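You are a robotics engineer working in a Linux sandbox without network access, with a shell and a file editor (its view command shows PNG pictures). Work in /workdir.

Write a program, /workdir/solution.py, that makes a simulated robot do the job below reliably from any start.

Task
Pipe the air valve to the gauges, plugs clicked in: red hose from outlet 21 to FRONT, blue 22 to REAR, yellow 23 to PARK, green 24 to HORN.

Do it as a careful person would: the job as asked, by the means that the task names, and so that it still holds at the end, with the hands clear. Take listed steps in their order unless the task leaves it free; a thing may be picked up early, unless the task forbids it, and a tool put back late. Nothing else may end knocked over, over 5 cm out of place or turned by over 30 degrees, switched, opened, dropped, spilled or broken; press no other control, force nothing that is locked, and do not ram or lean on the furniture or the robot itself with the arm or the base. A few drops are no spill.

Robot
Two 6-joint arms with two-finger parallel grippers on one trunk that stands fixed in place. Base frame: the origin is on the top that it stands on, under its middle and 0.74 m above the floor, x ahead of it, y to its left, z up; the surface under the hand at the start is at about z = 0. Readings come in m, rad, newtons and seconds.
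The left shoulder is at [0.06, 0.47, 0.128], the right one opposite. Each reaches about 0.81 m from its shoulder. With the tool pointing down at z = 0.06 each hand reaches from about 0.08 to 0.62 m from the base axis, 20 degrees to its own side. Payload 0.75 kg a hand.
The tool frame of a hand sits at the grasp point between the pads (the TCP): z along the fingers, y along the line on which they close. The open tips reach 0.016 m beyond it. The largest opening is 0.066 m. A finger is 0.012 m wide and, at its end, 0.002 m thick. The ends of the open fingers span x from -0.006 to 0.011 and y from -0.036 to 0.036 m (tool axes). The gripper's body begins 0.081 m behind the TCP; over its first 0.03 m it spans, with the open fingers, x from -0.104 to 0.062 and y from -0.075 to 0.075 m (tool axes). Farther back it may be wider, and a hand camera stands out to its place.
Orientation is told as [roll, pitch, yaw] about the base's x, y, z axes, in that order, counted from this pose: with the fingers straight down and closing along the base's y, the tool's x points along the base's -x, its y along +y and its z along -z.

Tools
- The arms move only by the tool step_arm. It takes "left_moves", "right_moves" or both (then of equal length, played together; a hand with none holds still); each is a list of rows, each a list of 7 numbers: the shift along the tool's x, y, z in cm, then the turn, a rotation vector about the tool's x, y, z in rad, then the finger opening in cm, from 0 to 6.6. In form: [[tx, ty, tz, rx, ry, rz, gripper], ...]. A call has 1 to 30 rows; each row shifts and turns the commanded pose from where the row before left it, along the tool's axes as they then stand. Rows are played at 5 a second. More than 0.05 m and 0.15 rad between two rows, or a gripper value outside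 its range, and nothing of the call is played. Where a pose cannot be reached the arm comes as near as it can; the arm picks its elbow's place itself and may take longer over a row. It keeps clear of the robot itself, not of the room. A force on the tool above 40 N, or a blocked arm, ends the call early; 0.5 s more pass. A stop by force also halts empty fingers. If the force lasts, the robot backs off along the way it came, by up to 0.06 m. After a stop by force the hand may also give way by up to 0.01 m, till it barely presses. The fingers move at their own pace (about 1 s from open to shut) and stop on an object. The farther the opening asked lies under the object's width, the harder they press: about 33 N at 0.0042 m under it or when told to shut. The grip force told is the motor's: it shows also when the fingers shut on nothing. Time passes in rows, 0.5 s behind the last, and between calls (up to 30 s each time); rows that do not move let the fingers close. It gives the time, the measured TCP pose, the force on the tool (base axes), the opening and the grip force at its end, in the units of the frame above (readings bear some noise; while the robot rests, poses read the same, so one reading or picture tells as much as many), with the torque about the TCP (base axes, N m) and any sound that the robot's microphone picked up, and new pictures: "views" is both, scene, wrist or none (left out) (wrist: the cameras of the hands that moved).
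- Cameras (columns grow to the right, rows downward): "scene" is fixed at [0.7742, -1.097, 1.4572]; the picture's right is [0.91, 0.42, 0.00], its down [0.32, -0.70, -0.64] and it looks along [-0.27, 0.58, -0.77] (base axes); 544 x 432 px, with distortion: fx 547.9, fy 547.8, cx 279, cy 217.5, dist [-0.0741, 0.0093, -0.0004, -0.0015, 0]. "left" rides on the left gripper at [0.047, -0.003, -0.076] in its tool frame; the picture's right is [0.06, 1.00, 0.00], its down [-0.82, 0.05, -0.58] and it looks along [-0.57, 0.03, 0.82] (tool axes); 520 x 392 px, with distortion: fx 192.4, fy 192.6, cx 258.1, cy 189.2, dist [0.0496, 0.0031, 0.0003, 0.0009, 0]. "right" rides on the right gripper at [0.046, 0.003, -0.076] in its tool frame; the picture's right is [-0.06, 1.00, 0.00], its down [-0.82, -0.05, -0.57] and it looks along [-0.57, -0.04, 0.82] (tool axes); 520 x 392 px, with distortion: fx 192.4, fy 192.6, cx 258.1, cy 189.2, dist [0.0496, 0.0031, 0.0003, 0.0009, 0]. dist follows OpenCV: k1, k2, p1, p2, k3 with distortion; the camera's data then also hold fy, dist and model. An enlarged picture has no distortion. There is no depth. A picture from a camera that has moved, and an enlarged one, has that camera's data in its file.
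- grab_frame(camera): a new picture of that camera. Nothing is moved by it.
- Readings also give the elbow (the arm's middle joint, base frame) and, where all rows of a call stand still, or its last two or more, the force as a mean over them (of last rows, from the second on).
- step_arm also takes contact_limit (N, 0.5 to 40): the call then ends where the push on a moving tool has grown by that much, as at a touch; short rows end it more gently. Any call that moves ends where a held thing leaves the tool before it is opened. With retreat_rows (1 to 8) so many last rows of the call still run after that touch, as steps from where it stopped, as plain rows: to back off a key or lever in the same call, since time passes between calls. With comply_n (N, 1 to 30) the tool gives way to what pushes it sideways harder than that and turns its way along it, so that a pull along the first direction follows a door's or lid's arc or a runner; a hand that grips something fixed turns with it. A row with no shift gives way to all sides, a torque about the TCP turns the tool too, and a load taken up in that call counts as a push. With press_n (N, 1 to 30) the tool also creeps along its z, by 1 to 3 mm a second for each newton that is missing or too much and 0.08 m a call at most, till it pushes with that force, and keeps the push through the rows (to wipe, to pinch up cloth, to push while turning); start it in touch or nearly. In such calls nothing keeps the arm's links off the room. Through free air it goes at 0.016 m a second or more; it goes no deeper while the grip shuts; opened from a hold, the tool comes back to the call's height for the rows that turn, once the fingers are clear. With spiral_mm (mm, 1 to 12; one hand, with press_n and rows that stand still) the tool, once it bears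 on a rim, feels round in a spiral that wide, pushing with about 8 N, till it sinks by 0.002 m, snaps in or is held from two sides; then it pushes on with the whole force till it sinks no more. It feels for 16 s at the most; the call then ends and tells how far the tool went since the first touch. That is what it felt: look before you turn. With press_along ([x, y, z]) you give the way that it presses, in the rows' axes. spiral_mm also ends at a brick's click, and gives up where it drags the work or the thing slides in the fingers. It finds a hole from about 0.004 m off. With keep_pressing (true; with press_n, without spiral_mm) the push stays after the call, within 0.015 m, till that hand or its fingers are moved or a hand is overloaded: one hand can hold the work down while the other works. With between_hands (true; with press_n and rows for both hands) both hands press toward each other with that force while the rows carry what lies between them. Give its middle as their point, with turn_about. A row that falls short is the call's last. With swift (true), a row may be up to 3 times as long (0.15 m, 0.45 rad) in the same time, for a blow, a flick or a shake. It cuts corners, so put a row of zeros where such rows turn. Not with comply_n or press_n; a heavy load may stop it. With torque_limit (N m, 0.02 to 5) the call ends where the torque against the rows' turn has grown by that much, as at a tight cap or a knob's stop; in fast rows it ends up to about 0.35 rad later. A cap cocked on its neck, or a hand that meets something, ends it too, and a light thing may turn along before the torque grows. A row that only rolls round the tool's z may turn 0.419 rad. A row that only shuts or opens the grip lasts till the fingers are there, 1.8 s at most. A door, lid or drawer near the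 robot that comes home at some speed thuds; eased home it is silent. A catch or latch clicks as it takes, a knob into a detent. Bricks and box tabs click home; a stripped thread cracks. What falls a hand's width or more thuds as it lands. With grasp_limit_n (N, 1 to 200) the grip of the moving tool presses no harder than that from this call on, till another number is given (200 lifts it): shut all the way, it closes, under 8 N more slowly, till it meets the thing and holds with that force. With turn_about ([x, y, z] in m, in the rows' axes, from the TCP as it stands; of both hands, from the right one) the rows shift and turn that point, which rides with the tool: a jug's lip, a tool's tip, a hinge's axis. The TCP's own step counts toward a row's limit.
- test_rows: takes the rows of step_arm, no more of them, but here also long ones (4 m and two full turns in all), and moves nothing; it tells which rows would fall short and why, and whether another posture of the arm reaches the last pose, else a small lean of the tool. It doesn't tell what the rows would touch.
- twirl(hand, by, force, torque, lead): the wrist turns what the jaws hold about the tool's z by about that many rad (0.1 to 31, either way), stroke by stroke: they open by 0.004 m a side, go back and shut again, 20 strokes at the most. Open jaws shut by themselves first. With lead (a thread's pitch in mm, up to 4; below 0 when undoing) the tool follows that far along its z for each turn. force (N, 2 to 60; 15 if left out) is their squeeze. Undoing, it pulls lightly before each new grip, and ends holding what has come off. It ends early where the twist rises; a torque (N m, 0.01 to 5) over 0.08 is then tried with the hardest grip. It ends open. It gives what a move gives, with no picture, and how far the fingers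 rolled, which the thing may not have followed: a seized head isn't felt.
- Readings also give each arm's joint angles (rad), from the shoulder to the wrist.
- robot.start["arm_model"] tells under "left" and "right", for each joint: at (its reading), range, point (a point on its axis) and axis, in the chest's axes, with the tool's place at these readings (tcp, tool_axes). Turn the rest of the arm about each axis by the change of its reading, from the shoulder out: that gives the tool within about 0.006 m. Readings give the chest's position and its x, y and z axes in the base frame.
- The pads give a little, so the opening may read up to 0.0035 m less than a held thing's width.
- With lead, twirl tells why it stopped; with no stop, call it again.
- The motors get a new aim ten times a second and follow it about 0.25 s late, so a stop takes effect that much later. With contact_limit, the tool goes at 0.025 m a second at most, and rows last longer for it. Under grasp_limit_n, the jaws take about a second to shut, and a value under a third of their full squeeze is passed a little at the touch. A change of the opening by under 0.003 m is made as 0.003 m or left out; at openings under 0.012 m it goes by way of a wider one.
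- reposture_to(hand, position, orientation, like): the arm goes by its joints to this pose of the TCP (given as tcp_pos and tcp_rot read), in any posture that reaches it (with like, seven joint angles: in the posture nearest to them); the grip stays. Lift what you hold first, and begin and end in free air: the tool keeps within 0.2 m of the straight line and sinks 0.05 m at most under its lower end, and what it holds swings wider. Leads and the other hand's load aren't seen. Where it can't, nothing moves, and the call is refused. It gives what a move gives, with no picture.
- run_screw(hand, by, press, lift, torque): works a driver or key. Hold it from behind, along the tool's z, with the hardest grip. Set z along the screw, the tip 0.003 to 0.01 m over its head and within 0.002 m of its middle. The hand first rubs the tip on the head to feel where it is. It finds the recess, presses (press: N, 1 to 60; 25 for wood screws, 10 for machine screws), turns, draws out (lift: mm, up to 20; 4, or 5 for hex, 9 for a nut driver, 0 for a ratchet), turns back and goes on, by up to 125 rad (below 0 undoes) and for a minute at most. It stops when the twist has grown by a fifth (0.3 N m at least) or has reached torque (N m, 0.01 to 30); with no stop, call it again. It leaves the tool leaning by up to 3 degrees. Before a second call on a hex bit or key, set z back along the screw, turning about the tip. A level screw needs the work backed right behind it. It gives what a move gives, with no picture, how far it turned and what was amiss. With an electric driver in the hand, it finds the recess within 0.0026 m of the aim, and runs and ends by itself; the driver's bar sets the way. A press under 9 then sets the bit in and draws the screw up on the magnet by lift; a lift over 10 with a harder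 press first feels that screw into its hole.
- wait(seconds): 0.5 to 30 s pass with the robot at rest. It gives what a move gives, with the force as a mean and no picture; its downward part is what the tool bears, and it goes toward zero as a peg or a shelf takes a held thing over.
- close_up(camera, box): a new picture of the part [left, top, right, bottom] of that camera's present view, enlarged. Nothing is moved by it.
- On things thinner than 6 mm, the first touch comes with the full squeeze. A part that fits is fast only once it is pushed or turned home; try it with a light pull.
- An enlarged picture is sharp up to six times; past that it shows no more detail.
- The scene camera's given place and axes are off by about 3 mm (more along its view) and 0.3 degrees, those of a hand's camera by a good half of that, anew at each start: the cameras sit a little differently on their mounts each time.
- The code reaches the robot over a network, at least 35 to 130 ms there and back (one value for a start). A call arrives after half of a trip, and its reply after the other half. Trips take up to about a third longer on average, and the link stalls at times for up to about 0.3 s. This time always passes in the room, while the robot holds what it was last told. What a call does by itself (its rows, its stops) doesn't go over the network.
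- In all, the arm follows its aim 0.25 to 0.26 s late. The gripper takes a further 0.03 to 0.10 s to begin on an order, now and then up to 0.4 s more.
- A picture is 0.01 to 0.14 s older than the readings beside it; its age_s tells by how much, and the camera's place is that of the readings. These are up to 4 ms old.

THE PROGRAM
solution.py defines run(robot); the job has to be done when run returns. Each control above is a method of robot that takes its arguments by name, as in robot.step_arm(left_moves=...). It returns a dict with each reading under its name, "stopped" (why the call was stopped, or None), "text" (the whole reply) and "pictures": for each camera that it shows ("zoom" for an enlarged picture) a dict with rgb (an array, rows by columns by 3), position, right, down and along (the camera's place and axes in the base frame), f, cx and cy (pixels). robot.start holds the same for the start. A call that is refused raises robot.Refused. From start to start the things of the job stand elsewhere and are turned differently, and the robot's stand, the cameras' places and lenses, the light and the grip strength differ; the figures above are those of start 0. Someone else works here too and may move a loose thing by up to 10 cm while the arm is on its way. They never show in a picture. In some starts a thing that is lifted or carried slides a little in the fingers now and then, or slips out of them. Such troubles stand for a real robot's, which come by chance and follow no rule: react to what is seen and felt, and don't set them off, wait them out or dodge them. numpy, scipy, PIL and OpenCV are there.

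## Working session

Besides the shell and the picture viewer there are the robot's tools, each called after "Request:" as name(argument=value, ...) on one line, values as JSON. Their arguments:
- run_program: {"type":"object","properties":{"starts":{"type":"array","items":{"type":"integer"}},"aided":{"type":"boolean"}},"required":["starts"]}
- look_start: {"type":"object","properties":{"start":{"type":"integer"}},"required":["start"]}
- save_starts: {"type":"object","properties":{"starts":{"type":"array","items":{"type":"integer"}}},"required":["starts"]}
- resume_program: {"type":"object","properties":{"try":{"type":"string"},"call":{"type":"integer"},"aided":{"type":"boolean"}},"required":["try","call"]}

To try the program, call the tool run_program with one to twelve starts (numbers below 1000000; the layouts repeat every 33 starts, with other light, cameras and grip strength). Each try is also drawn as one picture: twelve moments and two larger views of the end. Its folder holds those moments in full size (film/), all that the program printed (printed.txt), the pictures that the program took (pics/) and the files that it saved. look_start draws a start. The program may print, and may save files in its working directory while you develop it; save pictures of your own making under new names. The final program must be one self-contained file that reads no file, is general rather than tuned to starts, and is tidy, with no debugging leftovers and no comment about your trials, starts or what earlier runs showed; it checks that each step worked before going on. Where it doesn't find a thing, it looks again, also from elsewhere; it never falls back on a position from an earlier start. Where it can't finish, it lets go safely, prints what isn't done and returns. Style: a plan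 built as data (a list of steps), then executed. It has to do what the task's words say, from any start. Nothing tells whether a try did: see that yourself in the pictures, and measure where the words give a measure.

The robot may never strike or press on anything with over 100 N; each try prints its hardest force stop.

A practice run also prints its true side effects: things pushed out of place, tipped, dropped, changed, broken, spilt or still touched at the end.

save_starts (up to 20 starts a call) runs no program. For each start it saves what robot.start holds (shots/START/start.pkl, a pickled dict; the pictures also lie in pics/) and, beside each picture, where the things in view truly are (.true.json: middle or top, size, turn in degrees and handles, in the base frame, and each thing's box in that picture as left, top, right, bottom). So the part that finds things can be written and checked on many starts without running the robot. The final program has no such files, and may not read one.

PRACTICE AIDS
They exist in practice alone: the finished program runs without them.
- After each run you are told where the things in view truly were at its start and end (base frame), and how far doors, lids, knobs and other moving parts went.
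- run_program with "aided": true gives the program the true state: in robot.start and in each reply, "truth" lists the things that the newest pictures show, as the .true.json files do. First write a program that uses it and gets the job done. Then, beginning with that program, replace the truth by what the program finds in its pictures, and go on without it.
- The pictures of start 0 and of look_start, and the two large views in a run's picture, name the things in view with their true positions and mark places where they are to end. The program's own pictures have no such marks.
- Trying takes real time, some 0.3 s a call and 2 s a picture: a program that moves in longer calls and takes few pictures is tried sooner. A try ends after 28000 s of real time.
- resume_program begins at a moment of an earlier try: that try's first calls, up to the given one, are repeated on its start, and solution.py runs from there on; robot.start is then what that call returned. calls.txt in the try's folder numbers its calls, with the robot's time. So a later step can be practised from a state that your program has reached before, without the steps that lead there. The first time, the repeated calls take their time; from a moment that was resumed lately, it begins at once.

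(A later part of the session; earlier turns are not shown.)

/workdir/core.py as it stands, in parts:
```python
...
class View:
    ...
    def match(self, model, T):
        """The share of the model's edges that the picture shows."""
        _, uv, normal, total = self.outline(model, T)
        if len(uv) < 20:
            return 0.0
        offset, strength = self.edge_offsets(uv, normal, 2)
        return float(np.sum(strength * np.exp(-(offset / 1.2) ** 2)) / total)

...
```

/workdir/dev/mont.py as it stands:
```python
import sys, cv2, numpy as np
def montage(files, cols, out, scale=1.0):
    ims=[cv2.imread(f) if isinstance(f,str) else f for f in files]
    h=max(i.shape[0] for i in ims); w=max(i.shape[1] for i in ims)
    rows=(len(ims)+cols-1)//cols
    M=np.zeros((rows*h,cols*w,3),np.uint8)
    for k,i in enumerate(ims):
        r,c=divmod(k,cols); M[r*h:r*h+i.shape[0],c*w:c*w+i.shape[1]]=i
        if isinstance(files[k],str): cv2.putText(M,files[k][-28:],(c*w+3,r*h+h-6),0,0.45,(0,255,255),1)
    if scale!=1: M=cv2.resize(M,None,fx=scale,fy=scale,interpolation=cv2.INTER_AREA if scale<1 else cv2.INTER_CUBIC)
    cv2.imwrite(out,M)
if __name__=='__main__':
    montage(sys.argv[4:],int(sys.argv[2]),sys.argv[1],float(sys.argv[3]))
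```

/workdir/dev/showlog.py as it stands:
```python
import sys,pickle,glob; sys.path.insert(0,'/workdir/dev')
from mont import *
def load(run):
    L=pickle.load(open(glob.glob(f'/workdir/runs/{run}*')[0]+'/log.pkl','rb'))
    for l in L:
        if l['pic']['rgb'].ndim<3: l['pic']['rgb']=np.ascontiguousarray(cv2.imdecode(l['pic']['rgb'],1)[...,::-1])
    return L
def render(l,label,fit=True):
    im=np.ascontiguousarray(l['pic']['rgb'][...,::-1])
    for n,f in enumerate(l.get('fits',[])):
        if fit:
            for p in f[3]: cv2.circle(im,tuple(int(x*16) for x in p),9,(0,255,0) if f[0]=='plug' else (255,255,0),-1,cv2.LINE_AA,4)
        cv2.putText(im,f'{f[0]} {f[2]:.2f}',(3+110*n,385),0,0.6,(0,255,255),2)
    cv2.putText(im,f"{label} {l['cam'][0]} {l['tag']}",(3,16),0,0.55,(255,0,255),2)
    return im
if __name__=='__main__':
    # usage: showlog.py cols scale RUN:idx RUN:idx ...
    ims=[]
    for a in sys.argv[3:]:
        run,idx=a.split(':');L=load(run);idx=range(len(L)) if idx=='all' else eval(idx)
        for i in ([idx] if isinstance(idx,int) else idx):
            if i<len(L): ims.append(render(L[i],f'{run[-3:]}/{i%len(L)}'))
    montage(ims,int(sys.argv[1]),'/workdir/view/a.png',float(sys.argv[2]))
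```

View /workdir/runs/028_start0/film.png

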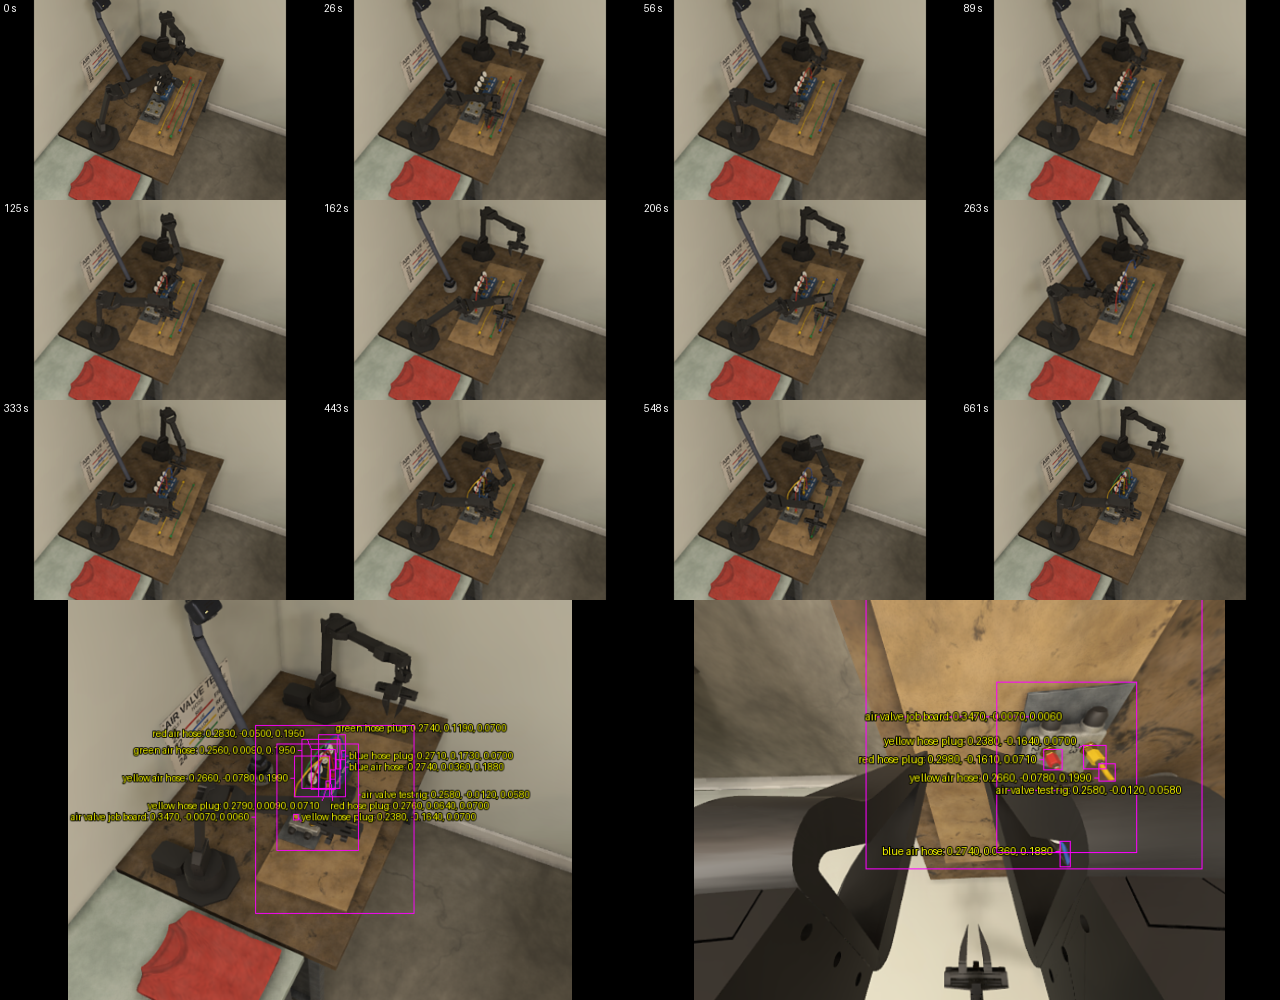

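```bash
cd /workdir && cat > dev/seats.py <<'EOF'
import sys,glob,re
for run in sys.argv[1:]:
  for d in sorted(glob.glob(f'/workdir/runs/{run}*')):
    out=[];cur=None
    for l in open(d+'/trace.txt'):
        m=re.match(r'\d+ STEP (\w+) (\S*)',l)
        if m:
            cur=None
            if m[1]=='seat': cur=[m[2]]; out.append(cur)
        if cur is None: continue
        m=re.search(r'(feel|rock) (-?\d+).* tip \[\s*(\S+)\s+(\S+)\s+([^\]\s]+)',l)
        if m and m[2]!='-4': cur.append(f"{m[1][0]}{m[2] if m[1]=='rock' else ''}:{-float(m[5]):.0f}")
        if 'snap' in l: cur.append('*')
        if 'FAILED' in l: cur.append('unseen')
        if 'TROUBLE' in l: cur.append('TROUBLE')
    print(d.split('/')[-1]); [print('   ',' '.join(c)) for c in out]
EOF
python dev/seats.py 028
```

```text
028_start0
    21 f:3 f:7 r14:9 r18:11 * r21:14
    FRONT f:3 f:6 r14:8 r18:10 * r21:15
    22 f:4 r14:8 r18:11 * r21:16
    REAR f:4 f:7 r14:8 r18:11 * r21:15
    23 f:4 r14:8 r18:12 * r21:16
    PARK f:4 r14:9 r18:11 * r21:14
    24 f:3 f:6 r14:10 r18:13 * r21:15
    HORN f:3 f:4 r14:8 r18:11 * r21:14
028_start10
    21 f:3 f:4 r14:9 r18:11 r21:16 * r24:23
    FRONT f:2 f:5 r14:9 r18:12 * r21:14
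028_start13
    21 f:4 r14:10 r18:14 * r21:21
    FRONT f:3 f:6 r14:10 r18:12 * r21:15
    22 f:3 f:3 f:4 r14:6 r18:10 r21:13 r24:20 TROUBLE
028_start5
    21 f:3 f:7 r14:8 r18:10 * r21:12
    FRONT f:4 r14:9 r18:13 * r21:16
    22 f:3 f:6 r14:9 r18:11 * r21:16
    REAR f:3 f:5 r14:8 r18:11 * r21:14
    23 f:3 f:6 r14:12 r18:12 r21:12 r24:26 TROUBLE
028_start7
    21 f:4 r14:9 r18:12 * r21:16
    FRONT unseen unseen f:2 f:5 r14:10 r18:12 * r21:16
    22 f:2 f:4 r14:5 r18:8 r21:11 r24:15 * r27:26
    REAR unseen unseen unseen unseen TROUBLE
    REAR unseen unseen unseen unseen TROUBLE
028_start8
    21 f:4 r14:8 r18:10 r21:13 * r24:15
    FRONT f:5 r14:10 r18:14 * r21:18
    22 f:2 f:6 r14:9 r18:12 * r21:15
    REAR f:3 f:5 r14:9 r18:11 r21:13 * r24:17
    23 f:2 f:5 r14:8 r18:10 r21:13 * r24:15
    PARK f:3 f:3 f:3 f:3 f:3 f:3 unseen unseen f:3 f:4 f:3 TROUBLE
```

```bash
cd /workdir && cat > dev/tr.sh <<'EOF'
#!/bin/sh
# tr.sh RUN t0 t1 [grep -v pattern]
awk -v a=$2 -v b=$3 '$1+0>=a && $1+0<=b' /workdir/runs/$1*/trace.txt | grep -v "${4:-zzzz}" | cut -c1-190
EOF
chmod +x dev/tr.sh; dev/tr.sh 028_start13 290 360 "port match"; echo; dev/tr.sh 028_start5 360 411 "port match\|moved"; echo; dev/tr.sh 028_start8 365 466 "port match\|moved\|pic.*plug"
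```

```text
298     moved right [-3.2 -0.1  3.8]
298     moved left [-0.9  0.1 -3.2]
298 STEP seat 22 call 147
299     moved right [-2.6 -0.1  2.3]
299     pic 52 plug q 0.64 d [ 1.1  0.3 -0.5] rot [ -4.7   8.1 -32. ]
299     pic 52 rig q 0.32 d [-10.3   8.4  -0.8] rot [ 1.1  0.9 -1.5]
299   sight 22 tip [-31.7 -25.5  62.8] axis [-7.1 -4.6] held [16.9 -1.3 27.7] 58.9
301     moved right [-1.3 -2.3  1.5]
301     pic 53 plug q 0.71 d [ 0.1 -0.   0. ] rot [ -0.4   0.4 -32.1]
301     pic 53 rig q 0.28 d [ 1.  -3.3 -2.4] rot [0.6 0.7 0.9]
301   sight 22 tip [-2.7  0.8 20.9] axis [ 1.1 -0.7] held [16.8 -1.3 27.8] 58.9
313   settled [0.7 0.7 0.3] 0.4
313     pic 54 plug q 0.81 d [-0.7 -0.2  0. ] rot [  3.3  -6.  -32.3]
313     pic 54 rig q 0.26 d [ 0.2 -0.9  0.2] rot [0.3 0.9 0.3]
313   sight 22 tip [3.1 3.  7.2] axis [8.3 3.1] held [15.8 -1.4 29.2] 50.8
319   feel 5 0.008 tip [-2.8 -1.7 -2.6] F [ 1.2 -0.3  2.4] w 0.0133 call 156
324   feel 5 0.01 tip [-2.7 -0.9 -3.1] F [0.2 1.2 4.1] w 0.0133 call 157
330   feel 5 0.012 tip [-2.5 -1.5 -4.2] F [0.5 0.8 2.7] w 0.0133 call 158
330     pic 55 plug q 0.75 d [0.8 0.3 1.6] rot [  1.9  -3.8 -30.4]
336   rock 14 tip [-1.8 -1.1 -6.5] F [ 2.5  3.6 10.5] w 0.0131 call 160
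340   rock 18 tip [-1.5 -1.2 -9.9] F [ 1.8  2.7 17. ] w 0.0131 call 161
345   rock 21 tip [ -1.8  -1.4 -13.3] F [ 3.3  4.8 16.2] w 0.0131 call 162
350   rock 24 tip [ -2.4  -1.8 -19.9] F [ 3.   4.5 18.7] w 0.0133 call 163
353   feel -4 0.003 tip [ -1.3  -2.1 -19.6] F [-0.7 -1.2 -4.4] w 0.0133 call 164
354     moved right [ -1.1  -2.1 -29. ]
356   !! call 166 stopped in row 5 (right hand): the arm was blocked; the commanded pose is now the measured one []
356 TROUBLE a move was stopped: stopped in row 5 (right hand): the arm was blocked; the commanded pose is now the measured one
356 STEP lay_back  call 166
358   !! call 167 stopped in row 5 (right hand): the held thing left the tool; the commanded pose is now the measured one []
358 TROUBLE the plug slipped out of the right hand
358 STEP lay_back  call 167

363 STEP seat 23 call 173
364     pic 62 plug q 0.61 d [-0.5  1.6 -0.5] rot [ 3.6  1.4 -3.6]
364     pic 62 rig q 0.67 d [-16.5  -5.   -3.5] rot [-1.4  2.4 -1.7]
364   sight 23 tip [ 22.8 -34.2  64.3] axis [1.6 4.6] held [15.5  0.7 21.8] 49.7
366     pic 63 plug q 0.63 d [-0.1  1.  -0.5] rot [-2.6 -1.8 -3.4]
366     pic 63 rig q 0.71 d [ 2.2  0.8 -0.4] rot [ 0.2 -0.1 -0.1]
366   sight 23 tip [-0.1 -3.3 21. ] axis [ 2.5 -2.9] held [15.8  0.2 22.3] 52.6
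374   settled [-1.8  0.5  0.2] 0.3
374     pic 64 plug q 0.59 d [ 0.4 -1.7  0.9] rot [ 4.5  2.  -4.7]
374     pic 64 rig q 0.63 d [0.  1.3 0.8] rot [0.2 0.2 0.2]
374   sight 23 tip [-2.4  0.7  7. ] axis [-1.6  4.6] held [15.2  0.5 21.5] 47.5
380   feel 5 0.008 tip [ 0.4 -2.9 -2.9] F [-1.5  0.   4.8] w 0.0152 call 181
385   feel 5 0.01 tip [ 1.8 -2.8 -5.5] F [-0.4  0.3  4.9] w 0.0152 call 182
385     pic 65 plug q 0.59 d [-0.3  0.9 -0.6] rot [-5.8 -1.5 -3.2]
391   rock 14 tip [ -0.6  -3.1 -11.7] F [ 0.9 -0.5 11.5] w 0.0152 call 184
395   rock 18 tip [  0.2  -1.9 -11.7] F [-0.5 -1.3 20.4] w 0.0152 call 185
400   rock 21 tip [  0.1  -1.2 -12. ] F [ 1.2  1.1 22.4] w 0.0152 call 186
404   rock 24 tip [ -1.3 -13.1 -26.5] F [-0.2 -7.3 14.7] w 0.0133 call 187
407   feel -4 0.003 tip [  4.1  -3.8 -23.3] F [ -3.6 -11.8   7.7] w 0.0133 call 188
410     pic 66 plug q 0.41 d [0.9 0.4 9.7] rot [25.9  6.3 18.5]
410 TROUBLE the plug is not seen in the right hand
410 STEP lay_back  call 191

365   rock 21 tip [  0.2  -1.9 -12.9] F [ 1.8  4.7 11.8] w 0.0135 call 160
369   !! call 161  ['heard: snap']
369   rock 24 tip [  0.1  -1.4 -15.1] F [ 1.9  2.9 17.1] w 0.0135 call 161
372   feel -4 0.003 tip [  0.3  -1.2 -15.1] F [ 1.4 -1.9 -3.7] w 0.0135 call 162
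379 STEP seat PARK call 165
379     pic 54 rig q 0.36 d [ 2.1 -2.3  3.5] rot [-0.7 -0.4 -1.1]
379   sight PARK tip [43.7 23.1 54.2] axis [3.9 3. ] held [21.  -0.3 21.9] 55.7
382     pic 55 rig q 0.26 d [ 0.8  1.4 -1.2] rot [0.2 0.1 0.2]
382   sight PARK tip [8.7 3.2 7.2] axis [5.5 3.5] held [21.7 -0.2 22.2] 61.8
390   settled [ 0.1 -0.1 -2. ] 0.2
390     pic 56 rig q 0.25 d [ 0.4 -0.1 -0.1] rot [ 0.3  0.6 -0.2]
390   sight PARK tip [1.7 1.3 5.9] axis [1.9 0.5] held [22.1 -0.4 20.3] 63.1
395   feel 5 0.008 tip [ 4.7  2.6 -3. ] F [ 2.7 -1.9  2.2] w 0.0132 call 173
400   feel 5 0.01 tip [ 4.8  2.4 -3.3] F [-2.2  4.3  2. ] w 0.0132 call 174
406   feel 5 0.012 tip [ 4.4  2.4 -3.4] F [ 3.  -0.1  4.3] w 0.0132 call 175
410     pic 57 rig q 0.20 d [ 1.9 -2.5  3.1] rot [-0.6 -0.2 -0.8]
410   sight PARK tip [33.2 17.4 54.2] axis [0.6 0.9] held [22.1 -0.3 20.9] 64.2
412     pic 58 rig q 0.26 d [ 1.8  1.4 -0.6] rot [-0.3 -0.6 -0.2]
412   sight PARK tip [ 1.6 -1.3 15.6] axis [-5.1 -1.4] held [21.5 -0.4 21.9] 59.5
417   settled [ 0.1  0.5 -1.1] 0.1
417     pic 59 rig q 0.26 d [-0.3  0.4 -0.2] rot [-0.3  0.4  1. ]
417   sight PARK tip [2.6 0.9 6.1] axis [3.  1.1] held [22.2 -0.3 20.5] 62.3
422   feel 5 0.008 tip [ 3.8  1.9 -2.9] F [ 2.1 -0.9  0.7] w 0.0132 call 183
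427   feel 5 0.01 tip [ 4.   1.6 -3.3] F [-2.1  2.5  2.8] w 0.0132 call 184
434   feel 5 0.012 tip [ 3.5  1.5 -3. ] F [ 1.9 -0.4  4.1] w 0.0132 call 185
437     pic 60 rig q 0.00 d [0. 0. 0.] rot [0. 0. 0.]
437   sight PARK FAILED
439     pic 61 rig q 0.00 d [0. 0. 0.] rot [0. 0. 0.]
439   sight PARK FAILED
440     pic 62 rig q 0.23 d [ 3.2 -2.   3.2] rot [-0.4 -0.7 -1.4]
440   sight PARK tip [31.3 16.5 45.7] axis [-2.9 -1.2] held [22.4 -0.3 21.1] 61.8
443     pic 63 rig q 0.26 d [ 1.   1.2 -0.2] rot [ 0.3 -0.4  0.4]
443   sight PARK tip [-1.4 -3.9 16.4] axis [-5.2 -2.1] held [21.5 -0.3 23.1] 57.3
447   settled [-0.4 -0.6  1.2] 0.2
447     pic 64 rig q 0.27 d [-1.3 -0.3 -0.8] rot [-0.5  0.7  0.7]
447   sight PARK tip [ 1.3 -0.4  8.8] axis [2. 1.] held [21.7 -0.3 23.1] 58.9
452   feel 5 0.008 tip [ 2.3  1.4 -3. ] F [ 1.1 -1.4  1.6] w 0.0132 call 197
458   feel 5 0.01 tip [ 2.3  1.1 -3.5] F [-2.6  2.6  2.2] w 0.0132 call 198
464   feel 5 0.012 tip [ 2.2  1.  -3.4] F [-1.2  0.7  2.5] w 0.0132 call 199
466 TROUBLE the plug does not click into port PARK
466 STEP lay_back  call 200
```

```bash
cd /workdir && python dev/showlog.py 3 1.0 028_start13:"[52,54,55]" 028_start5:"[62,64,65]" 028_start8:"[54,56,64]"
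```

```text
(no output)
```

View /workdir/view/a.png

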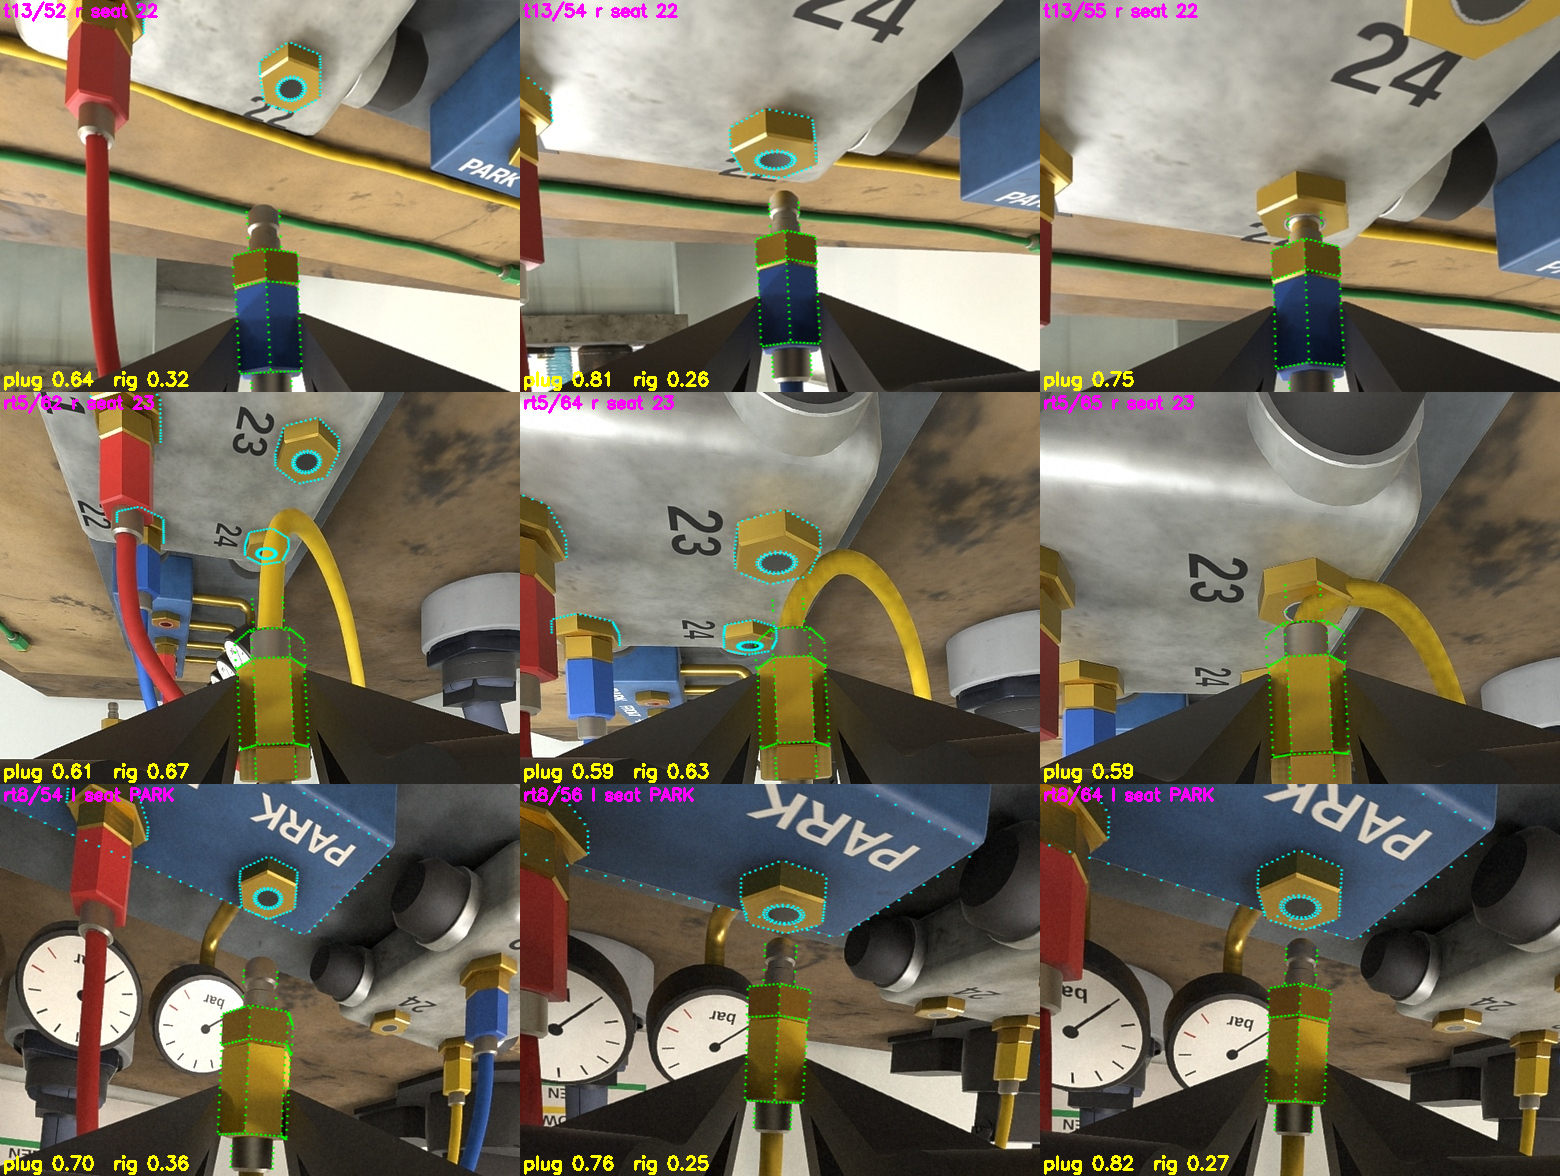

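```bash
cd /workdir && for s in 0 5 7 8 10 13; do echo s$s; grep -h "gripped" runs/028_start$s/trace.txt | awk '{$2="";print}' | cut -c1-70 | paste - - ; done; dev/tr.sh 028_start10 10 64; echo; dev/tr.sh 028_start10 232 310 "moved"
```

```text
s0
27  right w 0.0154 held [16.8 -1.7 21.1] 52.9 z 0.0281	44  left w 0.0154 held [17.5 1.3 20.4] 46.2 z 0.029
166  right w 0.0154 held [17.9 -1.7 21.8] 53.5 z 0.0289	183  left w 0.0154 held [19.4 1.3 18.6] 53.1 z 0.0317
219  right w 0.015 held [17.7 -1.8 23.8] 52.9 z 0.0308	236  left w 0.0154 held [18.8 1. 19.3] 50.2 z 0.0299
363  right w 0.0154 held [19. -1.7 22.6] 52.8 z 0.0282	377  left w 0.0154 held [16.9 1.2 17.6] 51.1 z 0.0297
487  right w 0.0154 held [16.1 -1.8 21.2] 52.9 z 0.0291	536  right w 0.0154 held [16.9 -1.7 21.4] 52.3 z 0.0286
552  left w 0.0154 held [19.3 1.3 18.7] 54.4 z 0.0293	
s5
29  right w 0.0152 held [17.9 0.7 20.5] 52.9 z 0.0291	43  left w 0.0154 held [17.2 1.6 20.2] 49.1 z 0.0299
157  right w 0.0152 held [18.8 0.7 21. ] 52.8 z 0.0292	174  left w 0.015 held [16.4 1.6 21.5] 49.9 z 0.0314
337  right w 0.0152 held [16.8 0.5 19.2] 53.5 z 0.0264	351  left w 0.0154 held [18.1 1.8 21.3] 51.2 z 0.0295
s7
29  right w 0.0151 held [16.4 -0.9 22.7] 53.0 z 0.0297	46  left w 0.0151 held [15.5 -1.9 23.2] 48.3 z 0.0329
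163  right w 0.0151 held [18.2 -1. 25.7] 48.8 z 0.0279	180  left w 0.0151 held [16.8 -2. 22.1] 48.8 z 0.035
309  left w 0.0139 held [13.3 -2. 19.9] 34.8 z 0.0352	
s8
29  right w 0.0152 held [15.9 -2. 24.1] 52.8 z 0.0268	46  left w 0.0152 held [17.5 -0.3 23.8] 49.2 z 0.0237
158  right w 0.0152 held [16. -1.9 23.6] 52.9 z 0.0267	174  left w 0.0152 held [18.3 -0.2 22.9] 49.6 z 0.0231
305  right w 0.0152 held [16. -1.9 24.1] 52.6 z 0.0269	318  left w 0.0152 held [18.8 -0.3 23.8] 51.3 z 0.0239
s10
28  right w 0.0153 held [23.8 -0.4 14.2] 75.1 z 0.0281	97  right w 0.015 held [16.9 -0.4 24.7] 52.3 z 0.0277
115  left w 0.0156 held [12.6 0.3 22.6] 47.5 z 0.0343	275  right w 0.0133 held [19.4 -0.6 19. ] 74.8 z 0.0315
s13
25  right w 0.0154 held [18.2 -1.1 14.1] 74.3 z 0.0274	59  right w 0.0152 held [17. -1.1 24.1] 53.2 z 0.0242
76  left w 0.0154 held [18.2 -1.7 23. ] 47.8 z 0.0261	206  right w 0.0138 held [18.2 -1.9 19.6] 73.4 z 0.0335
269  right w 0.0133 held [15.6 -1.3 28.8] 49.6 z 0.0293	286  left w 0.0154 held [18.3 -1.9 22.3] 48.8 z 0.0261
14     moved right [ -4.1 -35.9  31. ]
14     pic 8 plug q 0.72 d [ 0.6 -2.7 -5.8] rot [-0.4  0.4 -0.2]
16     moved right [ -2.  -32.8  36.8]
16     pic 9 plug q 0.77 d [ 0.7 -0.8 -0.6] rot [ 0.1  0.1 -0.2]
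24   settled [-1.  -1.3 -1. ] 0.4
27     moved right [0.9 4.  8.7]
28     pic 10 plug q 0.65 d [ 0.3 -5.8  0.4] rot [-0.1  0.2  0. ]
28   gripped right w 0.0153 held [23.8 -0.4 14.2] 75.1 z 0.0281
31     moved right [  2.7  -2.1 -15. ]
33     moved right [ 1.8 -3.4 13.7]
36     moved right [ -1.8  -2.6 -13.5]
36 STEP find red ['21', 'FRONT'] call 24
37     moved right [ 1.9  0.  -4. ]
37     moved left [ -5.6 -20.2  16.8]
37     pic 12 plug q 0.76 d [ 0.5 -2.9  5.2] rot [90.1 -0.  -0.9]
37     pic 12 plug q 0.76 d [-0.   0.1 -0.2] rot [ 0.1  0.  -0. ]
37     pic 14 plug q 0.80 d [ 0.  -0.8 -3.9] rot [  -1.8 -120.5 -131.6]
37     pic 14 plug q 0.80 d [0.  0.  0.1] rot [ 0.1  0.  -0. ]
37   found {'21': (array([ 144.4, -260.8,  -33.7]), array([ 0., -1., -0.])), 'FRONT': (array([138.1, 280.9, -40.9]), array([-0. ,  1. ,  0.1]))}
37 STEP make_room red FRONT call 29
37 STEP take red 21 call 29
43     moved right [ 0.9 -1.7  2.2]
43     pic 15 plug q 0.68 d [ 1.3 -3.2 -5.7] rot [-0.9  0.8 -0.3]
45     moved right [-0.8  2.   7.2]
45     pic 16 plug q 0.76 d [ 0.8 -0.6 -0.9] rot [1.8 0.  0.2]
60   settled [ 0.1 -0.8  0.6] 0.2
61     moved right [-5.2 -1.2 27.9]
63 TROUBLE the right hand missed the red plug
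63 STEP lay_back  call 39

233     pic 40 plug q 0.74 d [ 2.6  0.4 -1.5] rot [-2.3  0.1 -0.5]
245   settled [-0.6 -0.6 -0.3] 0.2
248 TROUBLE the right hand missed the blue plug
248 STEP lay_back  call 121
255 STEP find blue ['22', 'REAR'] call 126
256     pic 42 plug q 0.79 d [-1.9 -6.1  6.7] rot [ 80.4 -46.7  45.4]
256     pic 42 plug q 0.79 d [ 0.   0.1 -0.2] rot [ 0.1 -0.1  0. ]
256     pic 44 plug q 0.81 d [ 1.3 -1.5 -5.3] rot [  -2.6 -121.  -131. ]
256     pic 44 plug q 0.80 d [ 0.  0. -0.] rot [ 0.1 -0.   0. ]
256   found {'22': (array([ 224.3, -232.2,  -32. ]), array([ 0., -1.,  0.])), 'REAR': (array([215.3, 309.3, -42.6]), array([-0. ,  1. ,  0.1]))}
256 STEP make_room blue 22 call 131
256 STEP take blue 22 0.2617993877991494 call 131
261     pic 45 plug q 0.63 d [ 0.4 -3.6 -4.5] rot [ 1.4 -0.2  0.3]
263     pic 46 plug q 0.75 d [ 2.1  0.4 -2. ] rot [-2.   0.7 -0.6]
271   settled [0.7 0.2 0.5] 0.3
275     pic 47 plug q 0.78 d [ 2.3 -2.8 -4.7] rot [ -0.5 -35.9   0.5]
275   gripped right w 0.0133 held [19.4 -0.6 19. ] 74.8 z 0.0315
284 STEP find blue ['22', 'REAR'] call 144
286     pic 49 plug q 0.77 d [-0.9  0.3  4.6] rot [89.7 -1.2 -2.8]
286     pic 49 plug q 0.77 d [-0.  -0.   0.1] rot [-0.1  0.  -0. ]
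286     pic 51 plug q 0.88 d [  0.4  -1.3 -10.4] rot [   4.7 -117.9 -128.1]
286     pic 51 plug q 0.88 d [-0.  0.  0.] rot [0.  0.2 0. ]
286   found {'22': (array([ 217.1, -305.7,  -33.8]), array([-0., -1.,  0.])), 'REAR': (array([193.7, 233.9, -47.5]), array([-0.1,  1. ,  0.1]))}
286 STEP make_room blue REAR call 149
286 STEP take blue 22 call 149
292     pic 52 plug q 0.69 d [-29.4   7.6  -5.9] rot [-3.  -0.3  1.7]
292 TROUBLE the blue plug is no longer where it was
292 STEP lay_back  call 151
295   !! call 153  ['right hand out of reach, approached as far as the arm can: row 2 (row 2: joint 5 at its end (1 is at the shoulder); short by 0.01 m and 0.0 rad)']
299 STEP find blue ['22', 'REAR'] call 156
300     pic 54 plug q 0.77 d [-0.8 -0.8  4.4] rot [89.8 -1.5 -2.9]
300     pic 54 plug q 0.78 d [ 0.   0.  -0.1] rot [ 0.1 -0.   0. ]
300     pic 56 plug q 0.86 d [  1.2  -1.2 -10.3] rot [   4.7 -117.8 -128.1]
300     pic 56 plug q 0.86 d [-0.  0.  0.] rot [ 0.1 -0.   0. ]
300   found {'22': (array([ 217.9, -306.6,  -34.3]), array([-0., -1.,  0.])), 'REAR': (array([193.6, 233.9, -47.4]), array([-0.1,  1. ,  0.1]))}
300 STEP make_room blue 22 call 161
300 STEP make_room blue REAR call 161
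300 STEP take blue 22 call 161
306     pic 57 plug q 0.71 d [-30.4   7.8  -5.7] rot [-2.9 -0.1  1.6]
306 TROUBLE the blue plug is no longer where it was
306 STEP lay_back  call 163
```

```bash
cd /workdir && ls && wc -l src/*.py dev/*.py
```

```text
build.sh
core.py
dev
pics
runs
shots
solution.py
src
start0
view
    97 src/1_head.py
   256 src/2_vision.py
   113 src/3_arms.py
   426 src/4_job.py
    22 dev/a1.py
    32 dev/ba.py
    42 dev/ba2.py
    47 dev/base.py
    19 dev/coarse.py
    20 dev/dims.py
    11 dev/draw.py
    48 dev/e1.py
    23 dev/e2.py
    49 dev/e3.py
    64 dev/e4.py
    74 dev/e5.py
    55 dev/e6.py
    63 dev/e7.py
    68 dev/e8.py
    25 dev/h1.py
    88 dev/harness.py
    55 dev/kin.py
    11 dev/mk019.py
    13 dev/mont.py
   106 dev/motion.py
     9 dev/resume.py
    16 dev/seats.py
    23 dev/showlog.py
    18 dev/t1.py
    15 dev/t2.py
    39 dev/t3.py
    25 dev/t4.py
   200 dev/vis.py
    16 dev/x1.py
    22 dev/x2.py
    23 dev/x3.py
    21 dev/x4.py
     8 dev/x5.py
  2262 total
```

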